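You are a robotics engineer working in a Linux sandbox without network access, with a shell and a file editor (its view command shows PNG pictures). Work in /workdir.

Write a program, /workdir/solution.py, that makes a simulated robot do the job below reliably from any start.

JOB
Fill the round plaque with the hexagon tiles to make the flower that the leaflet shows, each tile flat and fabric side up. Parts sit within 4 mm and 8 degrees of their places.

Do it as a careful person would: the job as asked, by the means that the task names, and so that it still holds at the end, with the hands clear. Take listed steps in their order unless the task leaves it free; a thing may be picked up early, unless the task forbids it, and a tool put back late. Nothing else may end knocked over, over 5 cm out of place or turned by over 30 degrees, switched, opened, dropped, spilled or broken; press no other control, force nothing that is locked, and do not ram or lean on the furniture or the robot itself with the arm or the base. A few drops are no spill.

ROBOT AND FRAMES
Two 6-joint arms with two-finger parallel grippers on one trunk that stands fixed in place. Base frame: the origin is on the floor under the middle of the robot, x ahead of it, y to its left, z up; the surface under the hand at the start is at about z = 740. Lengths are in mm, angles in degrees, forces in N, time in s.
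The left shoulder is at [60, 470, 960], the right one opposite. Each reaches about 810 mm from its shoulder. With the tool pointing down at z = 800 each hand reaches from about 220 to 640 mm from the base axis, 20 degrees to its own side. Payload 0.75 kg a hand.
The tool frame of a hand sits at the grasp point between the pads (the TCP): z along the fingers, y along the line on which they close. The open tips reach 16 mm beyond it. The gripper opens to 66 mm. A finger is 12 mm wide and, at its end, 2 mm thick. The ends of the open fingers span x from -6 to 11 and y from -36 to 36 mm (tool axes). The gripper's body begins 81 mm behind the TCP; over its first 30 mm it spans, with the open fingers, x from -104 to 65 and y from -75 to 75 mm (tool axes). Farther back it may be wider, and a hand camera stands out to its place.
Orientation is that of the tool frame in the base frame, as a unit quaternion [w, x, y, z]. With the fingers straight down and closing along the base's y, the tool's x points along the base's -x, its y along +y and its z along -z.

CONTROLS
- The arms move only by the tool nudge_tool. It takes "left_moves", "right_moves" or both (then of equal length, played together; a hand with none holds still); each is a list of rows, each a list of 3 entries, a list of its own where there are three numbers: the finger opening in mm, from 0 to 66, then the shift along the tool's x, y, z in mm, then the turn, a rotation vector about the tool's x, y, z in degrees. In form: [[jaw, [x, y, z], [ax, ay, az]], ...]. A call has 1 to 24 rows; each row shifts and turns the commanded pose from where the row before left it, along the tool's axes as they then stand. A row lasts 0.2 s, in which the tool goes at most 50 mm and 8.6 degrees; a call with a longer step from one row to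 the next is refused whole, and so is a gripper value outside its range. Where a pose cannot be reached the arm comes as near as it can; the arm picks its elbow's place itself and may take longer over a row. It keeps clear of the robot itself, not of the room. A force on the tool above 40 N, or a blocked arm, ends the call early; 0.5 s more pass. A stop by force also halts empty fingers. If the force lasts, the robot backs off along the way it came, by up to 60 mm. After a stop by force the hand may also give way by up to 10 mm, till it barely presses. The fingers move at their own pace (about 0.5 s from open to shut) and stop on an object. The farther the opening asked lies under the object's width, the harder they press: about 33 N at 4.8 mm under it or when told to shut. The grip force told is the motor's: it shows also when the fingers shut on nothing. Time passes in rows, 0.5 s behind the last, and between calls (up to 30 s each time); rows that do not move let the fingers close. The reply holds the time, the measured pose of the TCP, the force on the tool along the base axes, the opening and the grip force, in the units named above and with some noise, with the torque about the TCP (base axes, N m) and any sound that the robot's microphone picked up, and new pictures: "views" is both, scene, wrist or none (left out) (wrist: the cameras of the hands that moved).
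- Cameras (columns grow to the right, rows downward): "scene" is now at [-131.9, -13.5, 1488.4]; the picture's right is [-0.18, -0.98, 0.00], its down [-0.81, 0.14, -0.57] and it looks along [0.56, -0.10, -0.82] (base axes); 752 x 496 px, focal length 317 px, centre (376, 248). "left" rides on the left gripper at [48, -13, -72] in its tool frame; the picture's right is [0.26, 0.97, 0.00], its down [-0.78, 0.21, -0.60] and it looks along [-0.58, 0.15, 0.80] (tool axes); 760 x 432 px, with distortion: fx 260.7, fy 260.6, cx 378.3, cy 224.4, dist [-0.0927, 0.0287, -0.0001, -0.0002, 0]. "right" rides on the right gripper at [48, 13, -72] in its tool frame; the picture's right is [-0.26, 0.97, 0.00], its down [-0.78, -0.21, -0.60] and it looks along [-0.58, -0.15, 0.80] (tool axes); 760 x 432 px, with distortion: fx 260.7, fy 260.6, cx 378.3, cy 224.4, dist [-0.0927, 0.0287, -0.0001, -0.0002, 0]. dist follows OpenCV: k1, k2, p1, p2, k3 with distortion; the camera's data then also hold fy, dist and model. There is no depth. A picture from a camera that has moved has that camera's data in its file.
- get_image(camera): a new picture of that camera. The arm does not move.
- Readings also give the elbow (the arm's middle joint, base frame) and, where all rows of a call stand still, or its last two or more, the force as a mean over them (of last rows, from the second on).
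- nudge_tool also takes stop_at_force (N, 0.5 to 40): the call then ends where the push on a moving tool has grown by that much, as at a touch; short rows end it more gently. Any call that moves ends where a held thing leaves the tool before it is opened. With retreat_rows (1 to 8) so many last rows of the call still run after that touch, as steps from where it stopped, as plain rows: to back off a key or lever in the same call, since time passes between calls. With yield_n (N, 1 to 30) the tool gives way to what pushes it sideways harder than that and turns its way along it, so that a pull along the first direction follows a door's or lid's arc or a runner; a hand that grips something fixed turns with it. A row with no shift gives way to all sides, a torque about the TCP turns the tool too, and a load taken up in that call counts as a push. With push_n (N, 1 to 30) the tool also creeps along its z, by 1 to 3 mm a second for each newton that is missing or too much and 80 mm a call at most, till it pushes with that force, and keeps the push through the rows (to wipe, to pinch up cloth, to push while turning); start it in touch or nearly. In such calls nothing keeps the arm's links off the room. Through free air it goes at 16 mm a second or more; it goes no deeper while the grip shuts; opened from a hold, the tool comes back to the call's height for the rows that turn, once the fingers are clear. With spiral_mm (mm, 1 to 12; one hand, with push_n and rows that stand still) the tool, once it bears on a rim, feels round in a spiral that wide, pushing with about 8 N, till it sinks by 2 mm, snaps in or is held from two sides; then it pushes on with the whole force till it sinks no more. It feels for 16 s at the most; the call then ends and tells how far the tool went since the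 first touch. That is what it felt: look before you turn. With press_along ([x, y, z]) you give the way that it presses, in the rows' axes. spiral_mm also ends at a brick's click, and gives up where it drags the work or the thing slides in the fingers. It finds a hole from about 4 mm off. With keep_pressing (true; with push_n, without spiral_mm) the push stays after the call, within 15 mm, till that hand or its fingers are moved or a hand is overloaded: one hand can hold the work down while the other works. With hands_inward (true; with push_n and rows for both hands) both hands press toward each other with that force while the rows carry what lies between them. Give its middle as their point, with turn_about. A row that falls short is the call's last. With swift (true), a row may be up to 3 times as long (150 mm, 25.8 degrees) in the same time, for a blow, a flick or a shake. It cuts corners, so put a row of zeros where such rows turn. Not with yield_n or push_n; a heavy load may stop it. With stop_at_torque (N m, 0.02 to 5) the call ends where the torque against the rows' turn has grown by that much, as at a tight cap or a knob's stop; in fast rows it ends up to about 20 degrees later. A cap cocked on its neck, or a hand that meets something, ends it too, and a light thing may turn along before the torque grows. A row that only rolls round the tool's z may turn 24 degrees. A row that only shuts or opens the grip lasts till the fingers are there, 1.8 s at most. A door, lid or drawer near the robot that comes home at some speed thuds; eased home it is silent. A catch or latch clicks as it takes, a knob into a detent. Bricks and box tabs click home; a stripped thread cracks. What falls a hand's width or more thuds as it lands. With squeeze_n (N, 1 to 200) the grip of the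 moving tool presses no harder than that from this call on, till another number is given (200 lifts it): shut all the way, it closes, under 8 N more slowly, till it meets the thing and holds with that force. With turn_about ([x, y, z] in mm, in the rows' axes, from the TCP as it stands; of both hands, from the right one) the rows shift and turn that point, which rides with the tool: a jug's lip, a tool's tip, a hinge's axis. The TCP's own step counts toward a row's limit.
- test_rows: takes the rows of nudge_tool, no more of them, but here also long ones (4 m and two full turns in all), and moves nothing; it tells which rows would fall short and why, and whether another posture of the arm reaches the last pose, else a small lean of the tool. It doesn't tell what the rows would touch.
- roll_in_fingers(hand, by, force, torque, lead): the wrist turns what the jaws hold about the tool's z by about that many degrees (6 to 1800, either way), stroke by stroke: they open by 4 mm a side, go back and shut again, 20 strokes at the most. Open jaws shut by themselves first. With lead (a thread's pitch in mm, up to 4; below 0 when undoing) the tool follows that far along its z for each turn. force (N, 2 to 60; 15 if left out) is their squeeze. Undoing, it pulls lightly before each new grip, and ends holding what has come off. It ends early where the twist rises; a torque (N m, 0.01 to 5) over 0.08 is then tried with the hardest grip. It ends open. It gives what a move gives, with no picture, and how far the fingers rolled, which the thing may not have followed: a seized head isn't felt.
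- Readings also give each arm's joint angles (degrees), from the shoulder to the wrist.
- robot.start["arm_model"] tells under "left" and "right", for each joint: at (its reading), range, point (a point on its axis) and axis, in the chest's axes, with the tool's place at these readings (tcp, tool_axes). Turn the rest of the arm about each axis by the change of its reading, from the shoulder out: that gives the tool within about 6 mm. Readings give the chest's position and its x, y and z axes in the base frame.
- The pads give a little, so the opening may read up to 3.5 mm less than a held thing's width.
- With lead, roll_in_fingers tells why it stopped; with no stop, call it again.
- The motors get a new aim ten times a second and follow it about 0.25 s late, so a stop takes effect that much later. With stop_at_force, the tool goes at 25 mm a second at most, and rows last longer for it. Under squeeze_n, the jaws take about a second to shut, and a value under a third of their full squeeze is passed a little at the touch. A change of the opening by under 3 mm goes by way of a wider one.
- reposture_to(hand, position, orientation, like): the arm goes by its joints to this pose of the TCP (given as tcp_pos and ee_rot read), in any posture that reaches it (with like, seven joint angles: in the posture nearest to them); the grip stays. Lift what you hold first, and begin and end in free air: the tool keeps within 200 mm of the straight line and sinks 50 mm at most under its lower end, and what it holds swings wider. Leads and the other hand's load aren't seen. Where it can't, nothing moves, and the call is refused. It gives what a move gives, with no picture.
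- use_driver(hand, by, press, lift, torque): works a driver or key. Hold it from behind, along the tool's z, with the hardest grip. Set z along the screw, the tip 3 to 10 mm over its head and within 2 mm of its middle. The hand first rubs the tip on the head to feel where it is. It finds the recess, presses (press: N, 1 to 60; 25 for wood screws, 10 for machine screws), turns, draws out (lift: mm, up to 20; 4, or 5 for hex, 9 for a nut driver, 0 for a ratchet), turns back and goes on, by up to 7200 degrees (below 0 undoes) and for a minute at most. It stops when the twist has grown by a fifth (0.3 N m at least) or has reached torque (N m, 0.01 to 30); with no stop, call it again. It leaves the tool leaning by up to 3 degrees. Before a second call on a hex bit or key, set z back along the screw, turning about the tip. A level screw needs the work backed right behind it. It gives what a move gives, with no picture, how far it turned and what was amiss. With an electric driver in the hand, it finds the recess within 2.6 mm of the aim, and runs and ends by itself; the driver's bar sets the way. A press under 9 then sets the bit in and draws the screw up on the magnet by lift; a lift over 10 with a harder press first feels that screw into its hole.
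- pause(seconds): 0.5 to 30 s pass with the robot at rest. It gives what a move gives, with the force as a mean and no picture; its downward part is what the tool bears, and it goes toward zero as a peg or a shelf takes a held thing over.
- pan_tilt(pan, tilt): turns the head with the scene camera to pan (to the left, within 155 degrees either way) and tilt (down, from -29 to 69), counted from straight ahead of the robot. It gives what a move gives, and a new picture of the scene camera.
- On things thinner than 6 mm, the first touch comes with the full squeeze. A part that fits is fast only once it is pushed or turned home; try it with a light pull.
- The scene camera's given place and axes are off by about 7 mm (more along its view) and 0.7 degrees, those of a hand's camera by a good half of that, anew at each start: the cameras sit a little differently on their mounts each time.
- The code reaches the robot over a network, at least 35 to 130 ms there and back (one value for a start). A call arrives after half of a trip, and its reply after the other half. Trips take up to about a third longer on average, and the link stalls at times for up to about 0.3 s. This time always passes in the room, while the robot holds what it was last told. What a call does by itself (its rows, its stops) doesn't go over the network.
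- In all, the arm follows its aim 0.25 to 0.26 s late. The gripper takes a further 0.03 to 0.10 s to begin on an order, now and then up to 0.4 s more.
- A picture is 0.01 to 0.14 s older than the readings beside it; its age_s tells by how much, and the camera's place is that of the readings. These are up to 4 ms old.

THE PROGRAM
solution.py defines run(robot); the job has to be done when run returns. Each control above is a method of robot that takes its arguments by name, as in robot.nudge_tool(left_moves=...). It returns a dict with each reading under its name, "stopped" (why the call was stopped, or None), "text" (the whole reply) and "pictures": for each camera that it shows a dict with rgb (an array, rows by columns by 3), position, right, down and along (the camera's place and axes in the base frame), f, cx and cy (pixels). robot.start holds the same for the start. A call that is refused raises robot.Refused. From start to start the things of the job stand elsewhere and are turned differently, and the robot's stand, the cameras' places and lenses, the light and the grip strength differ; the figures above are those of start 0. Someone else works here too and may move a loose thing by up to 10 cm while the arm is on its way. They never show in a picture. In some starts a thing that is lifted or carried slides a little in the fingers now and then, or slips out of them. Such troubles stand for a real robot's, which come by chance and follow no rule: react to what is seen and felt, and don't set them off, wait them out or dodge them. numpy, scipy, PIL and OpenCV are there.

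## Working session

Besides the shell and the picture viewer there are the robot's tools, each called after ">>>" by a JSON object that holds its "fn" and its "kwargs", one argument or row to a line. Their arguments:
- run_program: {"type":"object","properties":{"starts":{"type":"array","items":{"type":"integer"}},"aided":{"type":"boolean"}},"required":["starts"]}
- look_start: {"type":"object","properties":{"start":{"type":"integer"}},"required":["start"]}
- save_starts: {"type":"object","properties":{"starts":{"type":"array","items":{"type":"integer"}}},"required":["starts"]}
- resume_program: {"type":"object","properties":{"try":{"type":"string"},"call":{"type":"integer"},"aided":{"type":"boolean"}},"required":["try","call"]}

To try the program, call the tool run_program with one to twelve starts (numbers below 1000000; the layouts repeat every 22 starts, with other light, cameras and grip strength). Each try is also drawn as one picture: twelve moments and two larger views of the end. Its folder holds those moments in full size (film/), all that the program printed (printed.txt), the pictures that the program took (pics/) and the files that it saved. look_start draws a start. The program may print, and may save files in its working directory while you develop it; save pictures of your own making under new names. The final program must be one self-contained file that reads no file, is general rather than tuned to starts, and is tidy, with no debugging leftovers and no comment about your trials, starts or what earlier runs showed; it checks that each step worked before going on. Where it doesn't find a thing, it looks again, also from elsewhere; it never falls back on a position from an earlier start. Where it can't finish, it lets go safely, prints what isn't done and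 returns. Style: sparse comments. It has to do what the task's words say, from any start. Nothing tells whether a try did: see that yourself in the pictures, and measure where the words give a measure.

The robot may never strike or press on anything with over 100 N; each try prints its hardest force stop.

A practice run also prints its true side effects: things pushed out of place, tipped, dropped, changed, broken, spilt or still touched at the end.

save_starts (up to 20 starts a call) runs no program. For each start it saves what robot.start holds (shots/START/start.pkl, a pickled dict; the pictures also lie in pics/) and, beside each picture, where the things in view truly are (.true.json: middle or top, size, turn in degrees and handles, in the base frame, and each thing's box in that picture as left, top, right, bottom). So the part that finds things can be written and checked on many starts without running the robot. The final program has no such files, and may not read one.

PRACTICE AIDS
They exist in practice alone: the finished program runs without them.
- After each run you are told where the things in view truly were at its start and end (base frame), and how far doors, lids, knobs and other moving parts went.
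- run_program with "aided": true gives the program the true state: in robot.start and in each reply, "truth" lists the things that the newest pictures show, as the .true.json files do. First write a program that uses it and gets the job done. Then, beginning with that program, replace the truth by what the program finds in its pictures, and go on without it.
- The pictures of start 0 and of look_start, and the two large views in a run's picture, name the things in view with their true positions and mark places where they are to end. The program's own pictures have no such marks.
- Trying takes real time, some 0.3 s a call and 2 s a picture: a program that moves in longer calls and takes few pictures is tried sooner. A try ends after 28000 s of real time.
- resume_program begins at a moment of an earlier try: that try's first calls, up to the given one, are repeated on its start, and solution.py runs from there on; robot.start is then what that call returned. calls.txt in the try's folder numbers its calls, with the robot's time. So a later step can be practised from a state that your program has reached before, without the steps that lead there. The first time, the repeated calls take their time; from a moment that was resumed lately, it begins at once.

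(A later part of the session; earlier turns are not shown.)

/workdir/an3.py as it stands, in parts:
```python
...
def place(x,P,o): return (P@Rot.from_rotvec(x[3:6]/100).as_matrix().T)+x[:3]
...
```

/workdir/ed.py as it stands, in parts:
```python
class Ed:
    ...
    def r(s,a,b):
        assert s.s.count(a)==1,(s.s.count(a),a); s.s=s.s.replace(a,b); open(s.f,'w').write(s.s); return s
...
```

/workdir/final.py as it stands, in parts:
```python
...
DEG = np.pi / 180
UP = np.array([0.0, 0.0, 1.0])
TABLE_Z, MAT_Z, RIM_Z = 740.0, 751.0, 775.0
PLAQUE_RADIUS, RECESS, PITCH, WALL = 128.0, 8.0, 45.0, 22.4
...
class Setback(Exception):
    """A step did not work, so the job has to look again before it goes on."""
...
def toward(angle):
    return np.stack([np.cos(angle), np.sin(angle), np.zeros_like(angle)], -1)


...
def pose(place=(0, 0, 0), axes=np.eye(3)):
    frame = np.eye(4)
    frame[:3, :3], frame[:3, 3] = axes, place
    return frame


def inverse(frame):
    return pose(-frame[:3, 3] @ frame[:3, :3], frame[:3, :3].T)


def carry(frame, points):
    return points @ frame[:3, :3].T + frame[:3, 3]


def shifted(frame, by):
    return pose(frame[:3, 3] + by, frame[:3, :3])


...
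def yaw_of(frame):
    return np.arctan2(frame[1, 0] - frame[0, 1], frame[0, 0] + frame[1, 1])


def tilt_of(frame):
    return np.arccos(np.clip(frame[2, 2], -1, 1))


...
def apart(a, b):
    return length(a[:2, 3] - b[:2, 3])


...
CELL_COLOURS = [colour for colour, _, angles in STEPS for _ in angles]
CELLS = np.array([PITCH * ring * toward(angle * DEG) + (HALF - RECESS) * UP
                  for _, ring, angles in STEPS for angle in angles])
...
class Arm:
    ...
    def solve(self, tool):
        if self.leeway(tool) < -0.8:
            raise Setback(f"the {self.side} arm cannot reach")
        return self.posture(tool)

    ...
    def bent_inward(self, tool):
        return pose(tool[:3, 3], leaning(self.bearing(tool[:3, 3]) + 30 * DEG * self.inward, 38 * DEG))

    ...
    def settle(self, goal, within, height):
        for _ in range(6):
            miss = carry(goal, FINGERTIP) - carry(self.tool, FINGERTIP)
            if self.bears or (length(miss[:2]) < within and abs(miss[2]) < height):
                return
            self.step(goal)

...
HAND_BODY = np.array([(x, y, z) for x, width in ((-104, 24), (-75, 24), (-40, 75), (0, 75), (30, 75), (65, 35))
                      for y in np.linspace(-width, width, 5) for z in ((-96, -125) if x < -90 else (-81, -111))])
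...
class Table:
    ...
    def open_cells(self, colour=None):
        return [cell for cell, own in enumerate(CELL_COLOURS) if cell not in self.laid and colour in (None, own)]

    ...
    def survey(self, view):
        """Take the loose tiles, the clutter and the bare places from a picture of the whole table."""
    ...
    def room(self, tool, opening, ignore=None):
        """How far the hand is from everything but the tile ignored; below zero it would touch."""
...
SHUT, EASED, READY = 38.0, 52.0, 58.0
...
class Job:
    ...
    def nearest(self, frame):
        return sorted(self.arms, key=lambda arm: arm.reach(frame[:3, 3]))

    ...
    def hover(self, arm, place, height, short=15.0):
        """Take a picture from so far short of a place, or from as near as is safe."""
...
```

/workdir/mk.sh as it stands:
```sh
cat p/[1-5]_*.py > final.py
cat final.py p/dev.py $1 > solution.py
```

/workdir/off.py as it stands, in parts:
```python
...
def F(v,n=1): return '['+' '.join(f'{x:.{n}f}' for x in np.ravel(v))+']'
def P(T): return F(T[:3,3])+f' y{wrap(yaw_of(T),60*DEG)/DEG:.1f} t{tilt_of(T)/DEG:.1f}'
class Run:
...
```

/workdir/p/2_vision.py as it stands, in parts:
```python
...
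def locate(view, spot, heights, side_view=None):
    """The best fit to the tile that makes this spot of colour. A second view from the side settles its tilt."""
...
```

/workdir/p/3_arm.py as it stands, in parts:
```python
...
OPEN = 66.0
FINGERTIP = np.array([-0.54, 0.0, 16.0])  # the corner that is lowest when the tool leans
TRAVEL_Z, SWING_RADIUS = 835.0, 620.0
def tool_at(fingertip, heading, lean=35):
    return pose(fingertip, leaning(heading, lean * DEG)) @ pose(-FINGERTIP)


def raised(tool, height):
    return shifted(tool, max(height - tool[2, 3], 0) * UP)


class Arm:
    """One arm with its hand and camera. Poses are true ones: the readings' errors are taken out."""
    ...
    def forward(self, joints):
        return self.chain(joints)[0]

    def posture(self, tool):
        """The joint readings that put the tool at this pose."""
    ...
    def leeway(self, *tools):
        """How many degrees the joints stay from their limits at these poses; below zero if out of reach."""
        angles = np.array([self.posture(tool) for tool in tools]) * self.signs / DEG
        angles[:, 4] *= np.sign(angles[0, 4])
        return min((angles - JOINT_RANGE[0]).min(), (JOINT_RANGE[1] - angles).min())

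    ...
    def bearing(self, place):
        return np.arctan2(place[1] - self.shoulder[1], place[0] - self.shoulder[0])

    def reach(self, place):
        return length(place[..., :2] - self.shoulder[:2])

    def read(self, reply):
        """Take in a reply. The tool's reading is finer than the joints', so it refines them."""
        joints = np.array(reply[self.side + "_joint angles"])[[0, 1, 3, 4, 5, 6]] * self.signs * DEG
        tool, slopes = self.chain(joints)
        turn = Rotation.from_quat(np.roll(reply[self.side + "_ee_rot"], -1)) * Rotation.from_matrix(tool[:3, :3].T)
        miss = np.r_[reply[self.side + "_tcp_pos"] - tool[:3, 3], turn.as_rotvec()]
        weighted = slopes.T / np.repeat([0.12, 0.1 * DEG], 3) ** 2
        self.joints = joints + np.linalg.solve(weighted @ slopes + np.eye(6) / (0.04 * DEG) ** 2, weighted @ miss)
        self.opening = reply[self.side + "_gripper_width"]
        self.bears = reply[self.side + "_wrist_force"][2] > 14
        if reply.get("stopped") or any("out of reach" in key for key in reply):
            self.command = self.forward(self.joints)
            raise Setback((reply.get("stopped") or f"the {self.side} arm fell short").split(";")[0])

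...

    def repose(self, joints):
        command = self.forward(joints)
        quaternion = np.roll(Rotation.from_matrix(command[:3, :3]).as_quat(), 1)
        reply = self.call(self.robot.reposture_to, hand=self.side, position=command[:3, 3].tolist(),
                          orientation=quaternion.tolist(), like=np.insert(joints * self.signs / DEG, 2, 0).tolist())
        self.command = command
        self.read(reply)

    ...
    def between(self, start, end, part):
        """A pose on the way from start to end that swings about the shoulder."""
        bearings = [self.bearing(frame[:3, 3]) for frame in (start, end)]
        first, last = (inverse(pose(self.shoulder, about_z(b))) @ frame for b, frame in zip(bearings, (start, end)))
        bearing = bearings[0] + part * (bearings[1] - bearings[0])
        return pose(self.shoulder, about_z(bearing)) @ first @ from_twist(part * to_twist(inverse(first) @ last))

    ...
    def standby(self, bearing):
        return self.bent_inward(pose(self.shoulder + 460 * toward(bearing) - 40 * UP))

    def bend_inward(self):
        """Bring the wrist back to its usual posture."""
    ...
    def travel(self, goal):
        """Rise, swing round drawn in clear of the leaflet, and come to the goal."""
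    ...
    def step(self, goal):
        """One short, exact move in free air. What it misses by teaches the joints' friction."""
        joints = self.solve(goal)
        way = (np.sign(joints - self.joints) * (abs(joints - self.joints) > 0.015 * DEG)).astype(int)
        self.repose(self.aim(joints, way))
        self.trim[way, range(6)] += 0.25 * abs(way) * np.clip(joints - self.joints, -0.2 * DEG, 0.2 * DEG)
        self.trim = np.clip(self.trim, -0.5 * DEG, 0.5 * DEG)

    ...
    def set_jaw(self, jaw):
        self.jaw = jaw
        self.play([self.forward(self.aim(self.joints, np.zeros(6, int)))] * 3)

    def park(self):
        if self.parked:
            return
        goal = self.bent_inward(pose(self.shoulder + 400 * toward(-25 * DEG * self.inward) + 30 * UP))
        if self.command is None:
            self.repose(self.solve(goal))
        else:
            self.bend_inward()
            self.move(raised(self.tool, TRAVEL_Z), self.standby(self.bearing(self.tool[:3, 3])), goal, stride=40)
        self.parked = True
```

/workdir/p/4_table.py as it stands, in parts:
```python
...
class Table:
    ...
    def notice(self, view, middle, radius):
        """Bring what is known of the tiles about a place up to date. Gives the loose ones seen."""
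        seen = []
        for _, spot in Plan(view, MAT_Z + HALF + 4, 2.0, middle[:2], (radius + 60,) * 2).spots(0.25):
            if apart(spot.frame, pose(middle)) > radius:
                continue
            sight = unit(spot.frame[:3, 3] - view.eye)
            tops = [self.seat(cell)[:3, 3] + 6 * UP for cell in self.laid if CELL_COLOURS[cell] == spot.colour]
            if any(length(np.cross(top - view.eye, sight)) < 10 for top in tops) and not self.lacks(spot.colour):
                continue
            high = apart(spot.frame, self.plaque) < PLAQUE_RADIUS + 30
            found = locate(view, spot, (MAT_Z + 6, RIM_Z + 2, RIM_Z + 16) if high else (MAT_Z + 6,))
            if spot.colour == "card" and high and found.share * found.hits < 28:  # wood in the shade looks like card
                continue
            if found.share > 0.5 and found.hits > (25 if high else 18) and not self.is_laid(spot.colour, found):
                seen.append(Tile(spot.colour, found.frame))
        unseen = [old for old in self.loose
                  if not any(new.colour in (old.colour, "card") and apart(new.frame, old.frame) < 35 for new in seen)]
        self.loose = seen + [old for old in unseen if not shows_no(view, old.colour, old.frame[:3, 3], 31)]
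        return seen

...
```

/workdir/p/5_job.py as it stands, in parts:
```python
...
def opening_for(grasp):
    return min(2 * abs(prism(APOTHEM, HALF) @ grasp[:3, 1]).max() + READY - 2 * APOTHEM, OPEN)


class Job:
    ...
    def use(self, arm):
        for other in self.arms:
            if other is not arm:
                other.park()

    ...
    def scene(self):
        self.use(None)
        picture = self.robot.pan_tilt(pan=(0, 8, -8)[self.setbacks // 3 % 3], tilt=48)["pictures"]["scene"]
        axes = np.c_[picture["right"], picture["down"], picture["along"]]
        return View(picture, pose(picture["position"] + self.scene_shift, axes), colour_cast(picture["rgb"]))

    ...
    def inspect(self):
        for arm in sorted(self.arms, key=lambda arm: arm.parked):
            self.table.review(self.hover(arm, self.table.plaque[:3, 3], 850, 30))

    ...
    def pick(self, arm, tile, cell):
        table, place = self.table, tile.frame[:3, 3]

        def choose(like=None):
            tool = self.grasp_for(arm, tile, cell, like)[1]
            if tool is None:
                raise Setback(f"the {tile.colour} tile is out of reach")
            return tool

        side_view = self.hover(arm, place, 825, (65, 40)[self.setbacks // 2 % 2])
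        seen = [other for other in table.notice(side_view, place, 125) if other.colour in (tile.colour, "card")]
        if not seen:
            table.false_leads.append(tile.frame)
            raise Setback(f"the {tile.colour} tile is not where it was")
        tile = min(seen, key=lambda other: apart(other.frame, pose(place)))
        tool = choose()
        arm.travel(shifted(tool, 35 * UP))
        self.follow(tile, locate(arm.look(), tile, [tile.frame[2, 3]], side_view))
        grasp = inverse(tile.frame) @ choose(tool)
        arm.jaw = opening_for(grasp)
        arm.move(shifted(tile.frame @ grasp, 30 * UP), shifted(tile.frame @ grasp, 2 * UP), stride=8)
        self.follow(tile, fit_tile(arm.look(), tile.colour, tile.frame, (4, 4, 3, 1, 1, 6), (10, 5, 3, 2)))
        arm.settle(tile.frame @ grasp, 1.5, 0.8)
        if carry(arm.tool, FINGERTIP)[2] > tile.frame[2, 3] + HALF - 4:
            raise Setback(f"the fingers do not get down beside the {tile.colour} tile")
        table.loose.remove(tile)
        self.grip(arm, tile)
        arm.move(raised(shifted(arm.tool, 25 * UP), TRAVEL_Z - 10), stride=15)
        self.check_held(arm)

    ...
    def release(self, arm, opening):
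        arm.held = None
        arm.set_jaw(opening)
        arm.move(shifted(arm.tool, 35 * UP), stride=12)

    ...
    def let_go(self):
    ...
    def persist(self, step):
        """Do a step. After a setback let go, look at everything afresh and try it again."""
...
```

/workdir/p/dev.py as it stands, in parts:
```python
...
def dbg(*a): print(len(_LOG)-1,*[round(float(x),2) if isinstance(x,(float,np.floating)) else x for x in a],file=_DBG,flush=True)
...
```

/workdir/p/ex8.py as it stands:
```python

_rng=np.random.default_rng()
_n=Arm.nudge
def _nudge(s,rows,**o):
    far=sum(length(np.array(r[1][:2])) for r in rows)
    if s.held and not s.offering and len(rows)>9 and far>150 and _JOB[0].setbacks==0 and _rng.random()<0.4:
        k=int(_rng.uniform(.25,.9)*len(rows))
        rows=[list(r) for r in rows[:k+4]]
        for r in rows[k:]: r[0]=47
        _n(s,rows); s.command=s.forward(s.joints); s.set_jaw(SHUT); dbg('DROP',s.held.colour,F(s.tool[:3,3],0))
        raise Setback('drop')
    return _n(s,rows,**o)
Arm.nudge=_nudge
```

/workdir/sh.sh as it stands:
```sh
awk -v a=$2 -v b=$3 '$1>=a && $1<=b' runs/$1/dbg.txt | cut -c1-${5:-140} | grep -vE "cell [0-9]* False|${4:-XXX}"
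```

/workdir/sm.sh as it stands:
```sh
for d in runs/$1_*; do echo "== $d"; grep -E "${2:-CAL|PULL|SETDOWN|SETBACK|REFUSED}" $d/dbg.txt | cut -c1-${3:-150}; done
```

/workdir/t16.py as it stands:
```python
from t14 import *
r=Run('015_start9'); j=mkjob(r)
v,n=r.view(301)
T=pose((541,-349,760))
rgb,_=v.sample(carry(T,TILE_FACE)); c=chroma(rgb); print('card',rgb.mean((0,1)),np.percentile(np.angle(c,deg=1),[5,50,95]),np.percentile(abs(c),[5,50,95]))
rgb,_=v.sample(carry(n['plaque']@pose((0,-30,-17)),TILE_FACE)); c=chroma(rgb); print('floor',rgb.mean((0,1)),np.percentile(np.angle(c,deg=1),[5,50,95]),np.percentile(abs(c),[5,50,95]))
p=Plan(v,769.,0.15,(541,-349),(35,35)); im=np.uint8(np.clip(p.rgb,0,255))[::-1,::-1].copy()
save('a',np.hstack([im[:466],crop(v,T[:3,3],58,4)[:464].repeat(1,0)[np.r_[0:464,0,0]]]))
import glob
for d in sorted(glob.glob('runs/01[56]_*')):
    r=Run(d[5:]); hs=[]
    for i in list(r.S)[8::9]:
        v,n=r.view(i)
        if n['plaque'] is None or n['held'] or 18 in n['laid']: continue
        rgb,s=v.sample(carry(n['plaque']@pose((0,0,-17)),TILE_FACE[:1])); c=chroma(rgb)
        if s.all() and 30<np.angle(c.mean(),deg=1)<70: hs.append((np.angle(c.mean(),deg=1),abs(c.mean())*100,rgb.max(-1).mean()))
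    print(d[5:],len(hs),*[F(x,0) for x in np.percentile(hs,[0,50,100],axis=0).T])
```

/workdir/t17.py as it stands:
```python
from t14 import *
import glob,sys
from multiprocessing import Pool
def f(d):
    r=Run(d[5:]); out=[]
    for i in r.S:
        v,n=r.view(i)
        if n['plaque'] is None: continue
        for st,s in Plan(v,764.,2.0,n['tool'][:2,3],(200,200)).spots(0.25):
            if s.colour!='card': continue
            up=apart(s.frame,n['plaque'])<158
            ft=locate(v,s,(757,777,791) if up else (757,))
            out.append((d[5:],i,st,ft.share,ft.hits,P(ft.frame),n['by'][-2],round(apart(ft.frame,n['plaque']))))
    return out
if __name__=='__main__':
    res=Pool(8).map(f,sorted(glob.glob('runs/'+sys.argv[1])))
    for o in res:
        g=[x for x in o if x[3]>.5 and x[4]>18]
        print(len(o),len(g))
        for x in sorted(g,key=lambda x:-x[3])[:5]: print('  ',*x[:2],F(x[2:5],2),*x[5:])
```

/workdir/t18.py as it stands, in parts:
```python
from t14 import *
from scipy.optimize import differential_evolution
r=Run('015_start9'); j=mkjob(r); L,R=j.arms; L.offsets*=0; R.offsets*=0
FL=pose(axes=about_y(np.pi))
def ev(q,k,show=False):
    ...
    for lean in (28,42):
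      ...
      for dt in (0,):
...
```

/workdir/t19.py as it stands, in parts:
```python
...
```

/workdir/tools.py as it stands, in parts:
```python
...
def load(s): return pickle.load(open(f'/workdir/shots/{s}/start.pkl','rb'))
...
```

```bash
cd /workdir && cat ed.py; cat t14.py | head -40; wc -l t16.py t17.py t18.py t19.py; cat st.py; python - <<'E'
import pickle
s=pickle.load(open('shots/0/start.pkl','rb'))
print([j['range'] for j in s['arm_model']['right']['joints']] if 'joints' in s['arm_model']['right'] else s['arm_model']['right'])
E
```

```text
class Ed:
    def __init__(s,f): s.f='/workdir/p/'+f; s.s=open(s.f).read()
    def r(s,a,b):
        assert s.s.count(a)==1,(s.s.count(a),a); s.s=s.s.replace(a,b); open(s.f,'w').write(s.s); return s
    def between(s,a,b,new):
        i=s.s.index(a); j=s.s.index(b,i) if b else len(s.s); s.s=s.s[:i]+new+s.s[j:]; open(s.f,'w').write(s.s); return s
from off import *
import re
def mkjob(r):
    class R: start=r.L[0][2]
    j=Job(R())
    l=[l for l in open(f'/workdir/runs/{r.name}/dbg.txt') if ' CAL ' in l][0]
    o=re.findall(r'\[(.*?)\]',l)
    for a,x in zip(j.arms,o[1:3]): a.offsets=np.array(x.split(),float)*DEG
    j.scene_shift=np.array(o[3].split(),float)
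    return j
if __name__=='__main__':
  for name,ids in (('015_start1',(112,116,122,125)),('015_start9',(73,77,80))):
    r=Run(name); j=mkjob(r)
    for i in ids:
        n=r.S[i]; arm=j.arms[n['side']=='right']; j.table.plaque=n['plaque']; cell=r.S[ids[-1]]['cell']
        t=j.turns_for(arm,n['held'][1],cell); k=max(t,key=t.get)
        print(name,i,F(list(t.values())),*[F(arm.posture(j.laying_pose(n['held'][1],cell,k,l*UP))*arm.signs/DEG) for l in (3,45)])
  print(r.L[0][2]['arm_model']['right'])
  17 t16.py
  20 t17.py
  17 t18.py
  16 t19.py
  70 total
import sys,glob,re,numpy as np
from off import CELLS,CELL_COLOURS,F
rows={}
for d in sorted(sum([glob.glob(f'runs/{a}_*') for a in sys.argv[1:]],[])):
    offs=None
    for l in open(d+'/dbg.txt'):
        w=l.split()
        if w[1]=='LAY': offs=[]; c=int(w[3])
        if w[1]=='plaque' and 'off' in w and offs is not None: offs.append(np.array(re.findall(r'off \[(.*?)\]',l)[0].split(),float))
        if w[1]=='LAID':
            o=np.array(re.findall(r'\[(.*?)\]',l)[0].split(),float); u=CELLS[c][:2]/(np.hypot(*CELLS[c][:2])+1e-9)+[c==18,0]
            rows.setdefault(CELL_COLOURS[c],[]).append((o[:2]@u,abs(o[0]*u[1]-o[1]*u[0]),abs(float(re.findall(r' y(\S+)',l)[0])),len(offs),offs[-1][2],float(w[-1][1:])))
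for k,v in rows.items():
    v=np.array(v); print(k,len(v),*[n+F(np.percentile(v[:,i],[0,10,50,90,100]),2 if i==5 else 1) for i,n in enumerate(('out','side','yaw','looks','z','share'))])
{'at': [-43.05, 1.71, 0.0, 88.83, 0.06, 91.08, -42.91], 'range': [[-175.0, 175.0], [-104.0, 70.0], [0.0, 0.0], [2.0, 178.0], [-175.0, 175.0], [-105.0, 126.0], [-175.0, 175.0]], 'point': [[60.0, -470.0, -48.0], [60.0, -470.0, 0.0], [60.0, -470.0, 0.0], [110.1, -516.8, 298.1], [256.2, -653.3, 296.2], [329.3, -721.6, 295.3], [327.2, -719.5, 190.6]], 'axis': [[0.0, 0.0, 1.0], [0.6827, 0.7307, 0.0], [0.0, 0.0, 0.0], [0.6827, 0.7307, 0.0], [0.7307, -0.6827, -0.0094], [0.6827, 0.7307, 0.001], [-0.02, 0.02, -0.9996]], 'slides': [False, False, False, False, False, False, False], 'tcp': [325.3, -717.6, 95.6], 'tool_axes': [[-0.9998, 0.0032, 0.0192], [0.0035, 0.9998, 0.0199], [-0.0192, 0.02, -0.9996]]}
```

```bash
cd /workdir && python - <<'E'
from ed import Ed
e=Ed('5_job.py')
e.r('''        arm.move(shifted(arm.tool, 35 * UP), stride=12)

    def lay(''','''        arm.move(raised(arm.tool, min(arm.tool[2, 3] + 35, TRAVEL_Z)), stride=12)

    def lay(''')
e.between('    def persist(self, step):',None,'''    def persist(self, step):
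        """Do a step. After a setback let go, look at everything afresh and try it again."""
        for count in range(10):
            self.setbacks = count
            try:
                if count and self.table.plaque is not None:
                    self.let_go()
                    self.table.survey(self.scene())
                    self.inspect()
                return step()
            except Setback as setback:
                print(f"Looking again: {setback}.")
        raise Setback("too many setbacks in a row")

    def work(self):
        self.persist(self.calibrate)
        for _ in range(2 * len(CELLS)):
            self.persist(self.lay_next)
            if not self.table.open_cells():
                self.persist(self.put_back)
                self.persist(self.inspect)
            if not self.table.open_cells():
                break

    def withdraw(self):
        """Put down what is still held, if need be right beneath the hand, and take the hands clear."""
        for count in range(4):
            try:
                for arm in self.arms:
                    if arm.held and count > 1:
                        arm.lower()
                        self.release(arm, OPEN)
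                self.let_go()
                return self.use(None)
            except Setback as setback:
                print(f"The hands are not clear: {setback}.")


def run(robot):
    job = Job(robot)
    try:
        job.work()
    except Setback as setback:
        print(f"Giving up: {setback}.")
    job.withdraw()
    for cell, colour in enumerate(CELL_COLOURS):
        if cell not in job.table.laid:
            print(f"Not done: a {colour} tile is not laid.")
        elif apart(job.table.laid[cell], pose(CELLS[cell])) > 4:
            print(f"Not done: a {colour} tile seems to lie over 4 mm from its place.")
''')
e=Ed('3_arm.py')
e.r('''        if self.leeway(tool) < -0.8:
            raise Setback(f"the {self.side} arm cannot reach")''','''        if self.leeway(tool) < np.clip(self.leeway(self.tool), -1.2, 0) - 0.8:
            raise Setback(f"the {self.side} arm cannot reach")''')
e.r('''    def set_jaw(self, jaw):''','''    def lower(self):
        """Go straight down until something bears the hand or its tile."""
        self.bend_inward()
        tool = self.tool
        for drop in np.arange(8, carry(tool, FINGERTIP)[2] - TABLE_Z - 8, 8):
            self.move(shifted(tool, -drop * UP))
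            if self.bears:
                return

    def set_jaw(self, jaw):''')
E
sh mk.sh; cat > t20.py <<'E'
from off import *
import pickle
from scipy.spatial.transform import Rotation
st=pickle.load(open('shots/0/start.pkl','rb'))
class R: start=st
class A(Arm):
    def play(s,cmds):
        pass
    def aim(s,j,w): s.last=j; s.path.append(j); return j
    def move(s,*a,**k):
        s.last=s.joints; Arm.move(s,*a,**k); s.joints=s.last
    def sweep(s,j): Arm.sweep(s,j); s.joints=j
rng=np.random.default_rng(0)
a=A(R(),'right'); a.command=np.eye(4)
def rnd():
    while 1:
        b=rng.uniform(-15,75)*DEG; p=a.shoulder+rng.uniform(290,730)*toward(b); p[2]=rng.choice([750,760,778])
        asd=rng.uniform(-70,120); ln=rng.choice([16,28,35,35,40,46])
        t=tool_at(p,b+asd*DEG,ln)
        if a.leeway(*[shifted(t,l*UP) for l in range(0,101,20)])>0: return t,(a.reach(p),asd,ln)
fails=[];jumps=[]
for i in range(1500):
    t,d=rnd(); a.joints=a.posture(t); a.parked=False; a.path=[a.joints]
    try: a.park()
    except Setback: fails.append(('park',F(d,0),F(a.posture(t)/DEG,0)))
    else: jumps.append(abs(np.diff(a.path,axis=0)).max()/DEG)
    a.joints=a.posture(t); a.path=[a.joints]
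    g=tool_at((500,-80,820),a.bearing((500,-80))+35*DEG)
    try: a.travel(g)
    except Setback: fails.append(('travel',F(d,0),F(a.posture(t)/DEG,0)))
print(len(fails),sum(f[0]=='park' for f in fails),np.percentile(jumps,[50,90,99,100]))
for f in fails[:24]: print(*f)
E
python t20.py
```

```text
0 0 [ 10.75  20.6   42.71 101.82]
```

```bash
cd /workdir && cat > t21.py <<'E'
from off import *
import pickle
st=pickle.load(open('shots/0/start.pkl','rb'))
class R: start=st
a=Arm(R(),'right')
for r in (400,450,500,550,600):
    p=a.shoulder+r*toward(0.3); p[2]=758
    print(r,*[F([a.leeway(tool_at(p,0.3+s*DEG,l)) for s in (10,30,50,70,90,110,130)],0) for l in (-36,-25,54,65)])
E
python t21.py
```

```text
400 [-2 11 18 9 -1 -14 -32] [-1 12 23 16 8 0 -9] [7 15 28 29 23 17 4] [3 7 19 23 17 7 -8]
450 [-1 5 14 10 1 -10 -25] [-1 14 21 17 10 4 -2] [10 24 30 24 17 9 -7] [6 14 24 19 11 0 -24]
500 [-19 -16 0 10 3 -6 -18] [0 6 11 17 12 8 4] [13 30 26 19 10 -3 -20] [9 21 21 14 4 -20 -26]
550 [-19 -16 -12 -12 4 -3 -11] [-10 -10 -10 3 12 11 9] [17 26 21 12 -1 -17 -20] [11 22 16 7 -9 -20 -26]
600 [-19 -16 -12 -12 -12 1 -4] [-10 -10 -10 -10 -10 8 13] [17 21 14 2 -17 -16 -20] [13 17 10 -3 -20 -19 -26]
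```

```bash
cd /workdir && cat > p/ex9.py <<'E'

def _work(s):
    s.persist(s.calibrate); tb=s.table
    n=0
    for t in list(tb.loose):
        a=s.nearest(t.frame)[0]
        if not 380<a.reach(t.frame[:3,3])<600 or n>6: continue
        v=s.hover(a,t.frame[:3,3],825,30); f=locate(v,t,[757]).frame
        if tilt_of(f)>5*DEG: continue
        b=a.bearing(f[:3,3])
        gs=[tool_at(f[:3,3]-2*UP,yaw_of(f)+k*DEG,-25)@pose((-4,0,0)) for k in range(0,360,60)]
        gs=[g for g in gs if tb.room(g,60,t)>1 and a.posture(g)[4]>0 and a.leeway(g,shifted(g,70*UP))>2]
        if not gs: dbg('NOGRIP',t.colour); continue
        g=gs[0]; opts=[]
        for asd in ((25,40,60) if n%2 else (100,80,60)):
            e=tool_at(f[:3,3],b+asd*DEG*a.inward,65); e=shifted(e,np.r_[f[:2,3],f[2,3]+13]-(e@inverse(g)@f)[:3,3])
            dbg('TRY',tb.room(e,60,t),a.leeway(e,shifted(e,60*UP)),carry(e,HAND_BODY)[:,2].min())
            if tb.room(e,60,t)>0 and a.leeway(e,shifted(e,60*UP))>2: opts.append(e)
        if not opts: continue
        e=opts[0]; a.jaw=60
        a.move(raised(a.tool,860)); a.sweep(a.solve(shifted(g,70*UP))); a.move(shifted(g,3*UP),stride=10); a.settle(g,1,1); a.set_jaw(SHUT); a.move(shifted(g,70*UP)); a.sweep(a.solve(shifted(e,80*UP))); a.move(shifted(e,4*UP),stride=6); a.move(e,stride=2)
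        s.release(a,OPEN); a.move(a.bent_inward(raised(a.tool,850))); n+=1; dbg('STOOD',t.colour,P(e@inverse(g)@f))
    tb.survey(s.scene())
    if not n: return
    for _ in range(38):
        s.persist(s.lay_next)
        if not tb.open_cells(): break
Job.work=_work
E
python - <<'E'
from off import *
for l in (46,50,54,60,65): print(l,carry(tool_at((0,0,0),0.,l),HAND_BODY)[:,2].min())
E
```

```text
46 3.378841748370844
50 -7.262745800197052
54 -17.868949981275065
60 -33.598988275538
65 -46.43335833185347
```

```bash
cd /workdir && python - <<'E'
from ed import Ed
e=Ed('ex9.py')
e.r("yaw_of(f)+k*DEG,-25)@pose((-4,0,0)) for k in range(0,360,60)]","yaw_of(f)+k*DEG,-30)@pose((-4,0,0)) for k in range(30,360,60)]")
e.r("tb.room(g,60,t)>1","tb.room(g,66,t)>1").r("a.inward,65)","a.inward,52)").r("tb.room(e,60,t)>0 and","tb.room(e,66,t)>-1 and").r("a.jaw=60","a.jaw=66")
e.r("a.set_jaw(SHUT)","a.set_jaw(45)")
E
sh mk.sh p/ex9.py
```

```text
(no output)
```

>>> {"fn": "run_program", "kwargs": {
  "starts": [15]
}}

```text
start 15: the program ran to its end; ended at 1666 s after 924 calls; force stops 0; side effects: none; picture: runs/023_start15/film.png
truly, at the start (base frame, mm): hexagon tile middle [657.0, 223.0, 760.0], turned 64.0 degrees; hexagon tile middle [682.0, -191.0, 760.0], turned 53.0 degrees; hexagon tile middle [570.0, 282.0, 760.0], turned 162.0 degrees; hexagon tile middle [727.0, -320.0, 760.0], turned 20.0 degrees; hexagon tile middle [386.0, -258.0, 754.0], turned 55.0 degrees; hexagon tile middle [351.0, -180.0, 749.0], turned -20.0 degrees; hexagon tile middle [488.0, 254.0, 760.0], turned 33.0 degrees; hexagon tile middle [361.0, 398.0, 749.0], turned -29.0 degrees; hexagon tile middle [577.0, 170.0, 760.0], turned -173.0 degrees; hexagon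 tile middle [517.0, -172.0, 760.0], turned -118.0 degrees; hexagon tile middle [643.0, -272.0, 760.0], turned -74.0 degrees; hexagon tile middle [360.0, 167.0, 749.0], turned -57.0 degrees; hexagon tile middle [350.0, 239.0, 749.0], turned -175.0 degrees; hexagon tile middle [534.0, 448.0, 755.0], turned -149.0 degrees; hexagon tile middle [707.0, 375.0, 760.0], turned 54.0 degrees; hexagon tile middle [636.0, -388.0, 760.0], turned -26.0 degrees
truly, at the end (base frame, mm): hexagon tile middle [616.0, 48.0, 776.0], turned 29.0 degrees; hexagon tile middle [460.0, 50.0, 776.0], turned 150.0 degrees; hexagon tile middle [539.0, 94.0, 776.0], turned -91.0 degrees; hexagon tile middle [459.0, -40.0, 776.0], turned 29.0 degrees; hexagon tile middle [536.0, -86.0, 776.0], turned 29.0 degrees; hexagon tile middle [615.0, -42.0, 776.0], turned -31.0 degrees; hexagon tile middle [498.0, -63.0, 776.0], turned 89.0 degrees; hexagon tile middle [578.0, 70.0, 776.0], turned -91.0 degrees; hexagon tile middle [616.0, 3.0, 776.0], turned -151.0 degrees; hexagon tile middle [576.0, -64.0, 776.0], turned 149.0 degrees; hexagon tile middle [499.0, 72.0, 776.0], turned -31.0 degrees; hexagon tile middle [459.0, 5.0, 776.0], turned -31.0 degrees; hexagon tile middle [537.0, -40.0, 776.0], turned -151.0 degrees; hexagon tile middle [575.0, 26.0, 776.0], turned 89.0 degrees; hexagon tile middle [497.0, 27.0, 776.0], turned 30.0 degrees; hexagon tile middle [577.0, -20.0, 776.0], turned 90.0 degrees
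Looking again: the card tile is not where it was.
Looking again: the right arm cannot reach.
Looking again: the blue tile is not where it was.
Looking again: the right arm fell short.
Looking again: the blue tile is not where it was.
Looking again: the blue tile is not where it was.
Looking again: the blue tile is not where it was.
Looking again: the blue tile is not where it was.
```

```bash
cd /workdir && sh sm.sh 023 "STOOD|SURVEY|PICK|SETBACK|SETDOWN|TURN|LOC2|LAID" 150 | head -90
```

```text
== runs/023_start15
22 SURVEY 19 g[690 -186] g[732 -312] b[648 -264] g[657 222] g[354 -174] g[396 -252] b[492 252] b[525 -165] g[576 282] b[582 171] b[360 387] y[537 -270
48 STOOD blue [489.3 255.9 772.6] y23.5 t81.9
66 STOOD blue [520.6 -170.2 771.8] y28.0 t81.9
82 STOOD green [571.5 284.1 772.4] y-10.0 t82.0
100 SURVEY 20 g[690 -186] b[648 -264] g[732 -312] g[657 222] g[354 -174] g[396 -252] b[579 171] b[360 387] y[537 -270] r[531 438] p[642 -381] p[441 -3
111 PICK right green [396.0 -252.0 762.0] y0.0 t0.0 4
116    LOC2 green [389.6 -256.5 754.1] y24.6 t14.5 h46 s0.86
135 LAID 4 [-0.2 0.0 -0.0] y-0.1 t0.0 h39 s0.81
135 PICK right green [354.3 -179.8 750.0] y10.3 t0.1 5
139    LOC2 green [354.4 -179.7 750.2] y10.3 t0.2 h37 s0.78
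157 LAID 5 [0.1 -0.0 -0.0] y0.2 t0.0 h37 s0.78
157 PICK left card [498.0 243.0 762.0] y0.0 t0.0 0
160 SETBACK pick the card tile is not where it was 42 0.81
164 SURVEY 17 g[690 -186] b[648 -264] g[732 -312] g[657 222] b[579 168] b[360 387] y[537 -270] r[531 438] p[642 -384] p[441 -363] b[363 165] r[348 234
169 PICK left green [594.0 297.0 762.0] y0.0 t0.0 1
174    LOC2 green [572.8 288.8 771.8] y-1.8 t86.9 h34 s0.60
186 SETDOWN left [540.0 348.0 762.0] y10.4 t0.0
186 PICK left green [540.0 348.0 762.0] y10.4 t0.0 1
190    LOC2 green [544.2 327.0 759.3] y11.5 t0.2 h41 s0.84
208 LAID 1 [-0.1 0.1 -0.0] y0.0 t0.0 h41 s0.85
208 PICK left green [657.0 222.0 762.0] y0.0 t0.0 0
212    LOC2 green [659.0 225.9 759.7] y-25.9 t0.2 h42 s0.86
229 LAID 0 [0.2 0.1 -0.0] y-0.3 t0.0 h37 s0.77
229 PICK right green [732.0 -312.0 762.0] y0.0 t0.0 3
237    LOC2 green [732.7 -317.4 758.6] y-9.4 t0.1 h41 s0.79
237 SETBACK move the right arm cannot reach 41 0.86
244 SURVEY 15 g[690 -186] b[648 -264] g[732 -312] b[579 168] b[360 387] y[537 -270] r[531 438] p[642 -384] p[441 -363] b[363 165] r[348 234] r[705 372
249 PICK right green [732.0 -312.0 762.0] y0.0 t0.0 3
253    LOC2 green [732.9 -316.6 758.7] y-9.4 t0.2 h42 s0.78
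271 LAID 3 [0.3 -0.2 -0.0] y0.0 t0.0 h42 s0.87
271 PICK right green [690.0 -186.0 762.0] y0.0 t0.0 2
275    LOC2 green [687.0 -188.1 759.0] y23.0 t0.0 h41 s0.78
287 SETDOWN right [564.0 -348.0 762.0] y-11.6 t0.0
287 PICK right green [564.0 -348.0 762.0] y-11.6 t0.0 2
294    LOC2 green [566.2 -350.7 758.3] y-11.2 t0.1 h40 s0.79
317 LAID 2 [0.2 -1.0 -0.0] y0.5 t0.0 h41 s0.86
317 PICK left blue [360.0 387.0 762.0] y0.0 t0.0 7
324    LOC2 blue [361.4 400.9 748.1] y1.8 t0.2 h42 s0.83
349 LAID 7 [0.6 -0.8 -0.0] y-0.1 t0.0 h38 s0.80
349 PICK left blue [363.0 165.0 762.0] y0.0 t0.0 9
353    LOC2 blue [361.5 168.4 748.8] y-26.0 t3.5 h40 s0.82
369 LAID 9 [-0.4 -0.1 -0.0] y0.3 t0.0 h42 s0.88
369 PICK left blue [519.0 270.0 762.0] y0.0 t0.0 10
373    LOC2 blue [491.4 257.4 771.3] y20.1 t89.5 h40 s0.75
390 SETDOWN left [528.0 324.0 762.0] y0.2 t0.0
390 PICK left blue [528.0 324.0 762.0] y0.2 t0.0 10
394    LOC2 blue [545.5 300.8 759.8] y9.2 t0.1 h43 s0.87
411 LAID 10 [-0.6 0.4 -0.0] y1.0 t0.0 h42 s0.88
411 PICK left blue [579.0 173.1 758.8] y-22.3 t0.0 6
415    LOC2 blue [578.9 171.9 760.1] y-22.0 t0.2 h46 s0.80
436 LAID 6 [-0.7 -0.5 -0.0] y0.4 t0.0 h36 s0.89
436 PICK right blue [647.3 -269.9 757.1] y16.0 t9.4 8
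441    LOC2 blue [648.0 -268.9 759.2] y16.2 t0.1 h43 s0.83
453 SETDOWN right [564.0 -348.0 762.0] y-13.0 t0.0
453 PICK right blue [564.0 -348.0 762.0] y-13.0 t0.0 8
459    LOC2 blue [565.3 -349.0 758.0] y-10.7 t2.9 h38 s0.86
480 LAID 8 [-0.3 -0.1 -0.0] y0.0 t0.0 h43 s0.90
498 PICK right blue [493.5 -170.0 720.2] y-19.8 t70.9 11
502    LOC2 blue [521.6 -172.5 772.9] y27.0 t88.9 h42 s0.77
504 SETBACK follow the blue tile is not where it was 24 0.47
509 SURVEY 8 y[537 -270] r[534 441] p[645 -384] p[441 -363] r[348 234] r[705 372] p[363 21] b[540 -174]
530 PICK right blue [513.2 -173.4 757.4] y-2.9 t84.8 11
537    LOC2 blue [520.4 -176.9 764.1] y28.4 t88.9 h28 s0.61
538 SETBACK move the right arm fell short 25 0.48
545 SURVEY 8 y[537 -270] r[534 441] p[642 -381] p[441 -363] r[348 234] r[705 372] p[363 21] b[540 -171]
550 PICK right blue [540.0 -171.0 762.0] y0.0 t0.0 11
554    LOC2 blue [519.5 -168.3 769.2] y-19.3 t39.1 h13 s0.27
554 SETBACK follow the blue tile is not where it was 28 0.54
558 SURVEY 8 y[537 -267] r[531 441] p[642 -381] r[348 234] p[441 -360] r[702 372] p[363 21] b[540 -171]
563 PICK right blue [540.0 -171.0 762.0] y0.0 t0.0 11
567    LOC2 blue [523.2 -167.8 777.4] y-2.5 t39.7 h13 s0.28
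567 SETBACK follow the blue tile is not where it was 29 0.57
571 SURVEY 8 y[537 -267] r[531 441] p[642 -381] r[348 234] p[441 -360] r[702 372] p[363 21] b[540 -171]
605 PICK right blue [525.1 -53.7 749.1] y1.0 t3.7 11
607 SETBACK pick the blue tile is not where it was 21 0.40
611 SURVEY 8 y[537 -270] r[531 438] p[441 -363] r[348 234] p[642 -381] r[702 369] p[363 21] b[537 -171]
650 PICK right blue [524.9 -53.9 748.1] y0.7 t4.4 11
652 SETBACK pick the blue tile is not where it was 10 0.38
656 SURVEY 8 y[537 -270] r[531 438] p[441 -363] p[642 -381] r[348 234] r[705 372] p[363 21] b[537 -171]
689 PICK right blue [525.6 -53.6 748.4] y0.5 t4.0 11
693    LOC2 blue [520.1 -169.8 763.5] y24.0 t88.6 h27 s0.72
706 SETDOWN right [456.0 -240.0 762.0] y5.2 t0.0
706 PICK right blue [456.0 -240.0 762.0] y5.2 t0.0 11
710    LOC2 blue [454.4 -219.0 759.9] y6.4 t0.1 h44 s0.87
727 LAID 11 [0.1 0.1 -0.0] y0.9 t0.0 h41 s0.86
727 PICK left red [351.3 239.2 747.1] y-24.6 t0.0 14
732    LOC2 red [351.1 240.0 748.6] y-24.1 t0.0 h41 s0.82
753 LAID 14 [2.3 1.7 0.0] y0.5 t0.0 h32 s0.67
753 PICK left red [536.4 449.0 751.6] y3.8 t19.5 12
```

```bash
cd /workdir && sh sh.sh 023_start15 229 238 "cell|plaque" 150; sh sh.sh 023_start15 498 505 "cell|plaque|move" 120;  sh sh.sh 023_start15 530 554 "cell|plaque" 130; cat t11.py pv.py
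```

```text
229 LAID 0 [0.2 0.1 -0.0] y-0.3 t0.0 h37 s0.77
229 PICK right green [732.0 -312.0 762.0] y0.0 t0.0 3
230      l move 418.9 [431.9 638.2 977.1] err [-2.6 0.3 0.1] F [2.4, 1.8, -1.5] 51.9
231      r move 422.9 [668.7 -326.9 825.0] err [1.5 2.5 -0.7] F [0.5, -0.1, 2.4] 66.0
232    locate green [732.9 -316.8 757.5] y-8.5 t2.4 h39 s0.76
232    locate pink [641.1 -386.4 757.1] y4.5 t0.1 h35 s0.86
232    locate blue [647.8 -269.2 757.7] y14.4 t5.9 h30 s0.80
233      r move 425.5 [731.1 -309.3 837.1] err [2.4 -0.5 -0.7] F [-6.0, 0.1, 1.3] 66.0
235      r sweep [16 56 46 164 -45 33] err [0.1 -0.2 0.5 -0.0 0.1 -0.0]
236      r move 437.0 [732.9 -316.9 793.5] err [-3.1 0.5 -2.1] F [1.3, -0.1, 2.5] 66.0
237    LOC2 green [732.7 -317.4 758.6] y-9.4 t0.1 h41 s0.79
237   follow [732.7 -317.4 758.6] y-9.4 t0.1 h41 s0.79
237 SETBACK move the right arm cannot reach 41 0.86
237 LET_GO
498 PICK right blue [493.5 -170.0 720.2] y-19.8 t70.9 11
500    locate blue [520.3 -172.2 772.8] y28.6 t91.4 h36 s0.70
502    LOC2 blue [521.6 -172.5 772.9] y27.0 t88.9 h42 s0.77
502   follow [521.6 -172.5 772.9] y27.0 t88.9 h42 s0.77
504 SETBACK follow the blue tile is not where it was 24 0.47
504 LET_GO
530    locate yellow [534.0 -277.6 753.8] y28.4 t0.0 h46 s0.88
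530    locate blue [493.5 -51.8 769.0] y4.5 t19.2 h36 s0.70
530    locate blue [619.0 19.4 768.5] y10.4 t17.4 h31 s0.74
530    locate blue [513.2 -173.4 757.4] y-2.9 t84.8 h42 s0.81
530    locate green [781.1 -153.8 767.0] y-12.5 t0.1 h0 s0.00
530 PICK right blue [513.2 -173.4 757.4] y-2.9 t84.8 11
531      r move 928.7 [458.8 -209.0 825.0] err [0.7 0.5 2.6] F [0.7, 1.1, 2.9] 65.7
532    locate blue [521.0 -171.2 770.5] y-29.8 t90.2 h35 s0.67
533      r move 931.1 [518.8 -163.3 837.1] err [2.3 -1.0 2.3] F [-4.5, -2.0, 0.4] 65.7
535      r sweep [39 32 91 148 -35 1] err [-0.2 -0.0 0.2 0.1 0.7 -0.3]
536      r move 940.4 [522.8 -172.3 801.5] err [-1.2 -1.2 -1.2] F [-0.6, 0.5, 1.9] 65.7
537    LOC2 blue [520.4 -176.9 764.1] y28.4 t88.9 h28 s0.61
537   follow [520.4 -176.9 764.1] y28.4 t88.9 h28 s0.61
538 SETBACK move the right arm fell short 25 0.48
538 LET_GO
541      r move 946.2 [517.1 -179.4 820.3] err [-4.1 -4.7 15.6] F [2.8, 0.0, -3.2] 65.6
541 LET_GO done [11, 12, 13, 14, 15, 16, 17, 18] [-5.4 4.3 0.0]
541      r move 946.2 [513.1 -184.1 835.9] err [0.0 0.0 0.0] F [2.8, 0.0, -3.2] 65.6
543      r sweep [23 27 100 52 32 101] err [-0.5 -2.0 0.1 1.9 0.4 -2.0]
544      r move 959.8 [431.9 -638.2 977.1] err [-2.7 -6.4 6.2] F [3.8, -2.7, -0.8] 65.6
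545 SURVEY 8 y[537 -270] r[534 441] p[642 -381] p[441 -363] r[348 234] r[705 372] p[363 21] b[540 -171]
545 INSPECT
546      l move 966.3 [517.8 27.1 850.0] err [-4.3 -2.9 -1.5] F [-4.3, 4.7, 1.3] 65.8
548      l move 971.6 [431.9 638.2 977.1] err [-1.7 3.0 1.7] F [4.4, 3.2, -0.9] 65.8
549      r move 977.0 [518.2 -15.0 850.0] err [0.2 0.7 21.2] F [-6.2, -4.6, 0.4] 65.6
550 INSPECT done [11, 12, 13, 14, 15, 16, 17, 18] [-5.4 4.3 0.0]
550 PICK right blue [540.0 -171.0 762.0] y0.0 t0.0 11
551      r move 980.5 [506.0 -192.1 825.0] err [5.6 2.5 21.7] F [0.4, 1.2, 2.0] 65.6
552    locate blue [521.2 -168.5 763.7] y5.0 t66.7 h31 s0.60
552    locate yellow [536.0 -275.1 759.7] y28.6 t13.3 h24 s0.97
553      r move 983.3 [520.8 -168.2 794.2] err [2.0 1.9 15.7] F [-5.9, -2.8, 0.6] 65.6
554    LOC2 blue [519.5 -168.3 769.2] y-19.3 t39.1 h13 s0.27
554 SETBACK follow the blue tile is not where it was 28 0.54
554 LET_GO
import sys
from off import *
ims=[]
for a in sys.argv[1:]:
    name,i=a.split(':'); r=Run(name); i=int(i)
    while i not in r.S: i-=1
    v,n=r.view(i); j=min(k for k in r.S if k>i); m=r.S[j]
    marks=[tmark(v,f) for c,f in n['loose']]+[tmark(v,n['plaque']@s,col=(255,255,0)) for s in n['laid'].values()]
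    if n['held']: marks.append(tmark(v,n['tool']@n['held'][1],col=(255,0,255)))
    im=crop(v,carry(n['tool'],np.array([0,0,16.]))-(0 if n['held'] else 10)*UP,105,2,marks); cv2.putText(im,f'{name[4:]}:{i}',(5,20),0,.6,(0,0,0),2); ims.append(im)
save('a',grid(ims,min(3,len(ims))))
import sys
from off import *
r=Run(sys.argv[1]); ims=[]
for a in sys.argv[3:]:
    i=int(a)
    while not r.L[i][2].get('pictures'): i+=1
    p=list(r.L[i][2]['pictures'].values())[0]; im=cv2.resize(img(p),(760,432)) 
    if sys.argv[2]=='c': im=im[40:400,190:570].copy()
    cv2.putText(im,str(i),(5,20),0,.7,(0,255,255),2); ims.append(im)
save('a',grid(ims,min(len(ims),4 if sys.argv[2]=='c' else 2)))
```

```bash
cd /workdir && python - <<'E'
from off import *
r=Run('023_start15')
for i in (537,538,539,540,541):
    n,k,rep=r.L[i]; print(i,n,len(k.get('right_moves',[])),{a:b for a,b in rep.items() if a not in('text','pictures') and not a.startswith(('left','chest','head')) and a not in ('right_elbow','right_moment','right_gripper_force','right_ee_rot')})
print(r.L[538][1]['right_moves'])
E
```

```text
537 nudge_tool 1 {'stopped': None, 'time_s': 941.1, 'right_tcp_pos': [518.4, -174.6, 814.2], 'right_wrist_force': [-0.5, -0.6, 1.6], 'right_mean force': [-0.5, -0.92, 1.55], 'right_gripper_width': 65.7, 'right_joint angles': [39.1, 35.3, 0.0, 92.9, 143.6, -30.6, 6.1], "right joints allow a turn about the tool's z of": [170.0, -180.0]}
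538 nudge_tool 15 {'stopped': None, 'time_s': 943.0, 'right_tcp_pos': [515.2, -188.3, 810.8], 'right_wrist_force': [3.8, 2.3, -2.7], 'right_gripper_width': 58.2, 'right_joint angles': [32.7, 33.8, 0.0, 93.8, 174.9, -28.5, -19.5], 'right hand out of reach, approached as far as the arm can': 'row 3 (row 3: joint 4 at its end (1 is at the shoulder); short by 1.0 mm and 3.0 degrees)', "right joints allow a turn about the tool's z of": [190.0, -150.0]}
539 nudge_tool 3 {'stopped': None, 'time_s': 944.1, 'right_tcp_pos': [518.4, -185.7, 822.3], 'right_wrist_force': [4.3, 2.5, -2.0], 'right_mean force': [3.52, 2.49, -2.81], 'right_gripper_width': 58.2, 'right_joint angles': [32.7, 32.6, 0.0, 93.8, 175.1, -28.1, -19.6], "right joints allow a turn about the tool's z of": [190.0, -150.0]}
540 nudge_tool 3 {'stopped': None, 'time_s': 945.3, 'right_tcp_pos': [520.4, -184.1, 832.6], 'right_wrist_force': [1.2, 1.9, -2.4], 'right_mean force': [1.98, 1.37, -2.91], 'right_gripper_width': 65.6, 'right_joint angles': [32.6, 31.5, 0.0, 93.8, 175.3, -28.1, -19.8], "right joints allow a turn about the tool's z of": [190.0, -150.0]}
541 nudge_tool 2 {'stopped': None, 'time_s': 946.2, 'right_tcp_pos': [515.9, -188.1, 854.5], 'right_wrist_force': [2.8, 0.0, -3.2], 'right_gripper_width': 65.6, 'right_joint angles': [32.7, 28.6, 0.0, 93.8, 175.1, -31.8, -19.6], "right joints allow a turn about the tool's z of": [190.0, -150.0]}
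[[np.float64(58.00000000000006), [3.8, 12.8, -10.4], [4.01, 3.87, 3.88]], [np.float64(58.00000000000006), [-14.2, 0.3, 0.2], [5.12, -1.63, 2.62]], [np.float64(58.00000000000006), [1.5, 0.0, 0.2], [5.37, 2.87, 2.8]], [np.float64(58.00000000000006), [-3.8, -1.1, 10.6], [5.66, 1.69, 2.69]], [np.float64(58.00000000000006), [1.0, 1.2, -0.4], [5.1, 2.79, 2.62]], [np.float64(58.00000000000006), [0.9, 1.7, -0.7], [4.98, 2.8, 2.61]], [np.float64(58.00000000000006), [0.8, 1.9, -1.0], [4.89, 2.76, 2.62]], [np.float64(58.00000000000006), [0.7, 2.2, -1.2], [4.83, 2.73, 2.63]], [np.float64(58.00000000000006), [0.4, 2.3, -1.5], [4.8, 2.7, 2.62]], [np.float64(58.00000000000006), [0.4, 2.2, -1.6], [4.78, 2.68, 2.62]], [np.float64(58.00000000000006), [-3.9, 1.5, 6.9], [-0.02, -0.13, -0.24]], [np.float64(58.00000000000006), [-4.1, 5.0, 3.3], [-0.14, 0.12, 0.12]], [np.float64(58.00000000000006), [-4.1, 3.6, 4.4], [-0.04, 0.02, 0.01]], [np.float64(58.00000000000006), [-4.1, 3.7, 4.5], [-0.04, 0.03, 0.01]], [np.float64(58.00000000000006), [-0.0, -0.0, -0.0], [0.0, -0.0, 0.0]]]
```

```bash
cd /workdir && python - <<'E'
from ed import Ed
e=Ed('3_arm.py')
e.r('''            self.command = self.forward(self.joints)
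            raise Setback((reply''','''            self.command = self.resting()
            raise Setback((reply''')
e.r('''            self.command = self.forward(self.joints)
            raise Setback(f"a move''','''            self.command = self.resting()
            raise Setback(f"a move''')
e.r('''    def repose(self, joints):''','''    def resting(self):
        """The command that keeps the arm where it is."""
        return self.forward(self.aim(self.joints, np.zeros(6, int)))

    def repose(self, joints):''')
e.r("self.play([self.forward(self.aim(self.joints, np.zeros(6, int)))] * 3)","self.play([self.resting()] * 3)")
e.r('''        if self.command is None:
            self.repose(self.solve(goal))
        else:
            self.bend_inward()
            self.move(raised(self.tool, TRAVEL_Z), self.standby(self.bearing(self.tool[:3, 3])), goal, stride=40)
''','''        if self.command is not None:
            self.bend_inward()
            self.move(raised(self.tool, TRAVEL_Z), self.standby(self.bearing(self.tool[:3, 3])), goal, stride=40)
        self.repose(self.solve(goal))
''')
e=Ed('5_job.py')
e.r('''        arm.jaw = opening_for(grasp)
        arm.move(''','''        arm.jaw = opening_for(grasp)
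        if arm.leeway(tool, tile.frame @ grasp) < 0:
            arm.travel(shifted(tile.frame @ grasp, 35 * UP))
        arm.move(''')
e=Ed('4_table.py')
e.r('''            if found.share > 0.5 and found.hits > (25''','''            floor = RIM_Z - RECESS if apart(found.frame, self.plaque) < PLAQUE_RADIUS else TABLE_Z
            if found.frame[2, 3] < floor - 3:
                continue
            if found.share > 0.5 and found.hits > (25''')
Ed('ex8.py').r("s.command=s.forward(s.joints)","s.command=s.resting()")
E
sh mk.sh p/ex8.py
```

```text
(no output)
```

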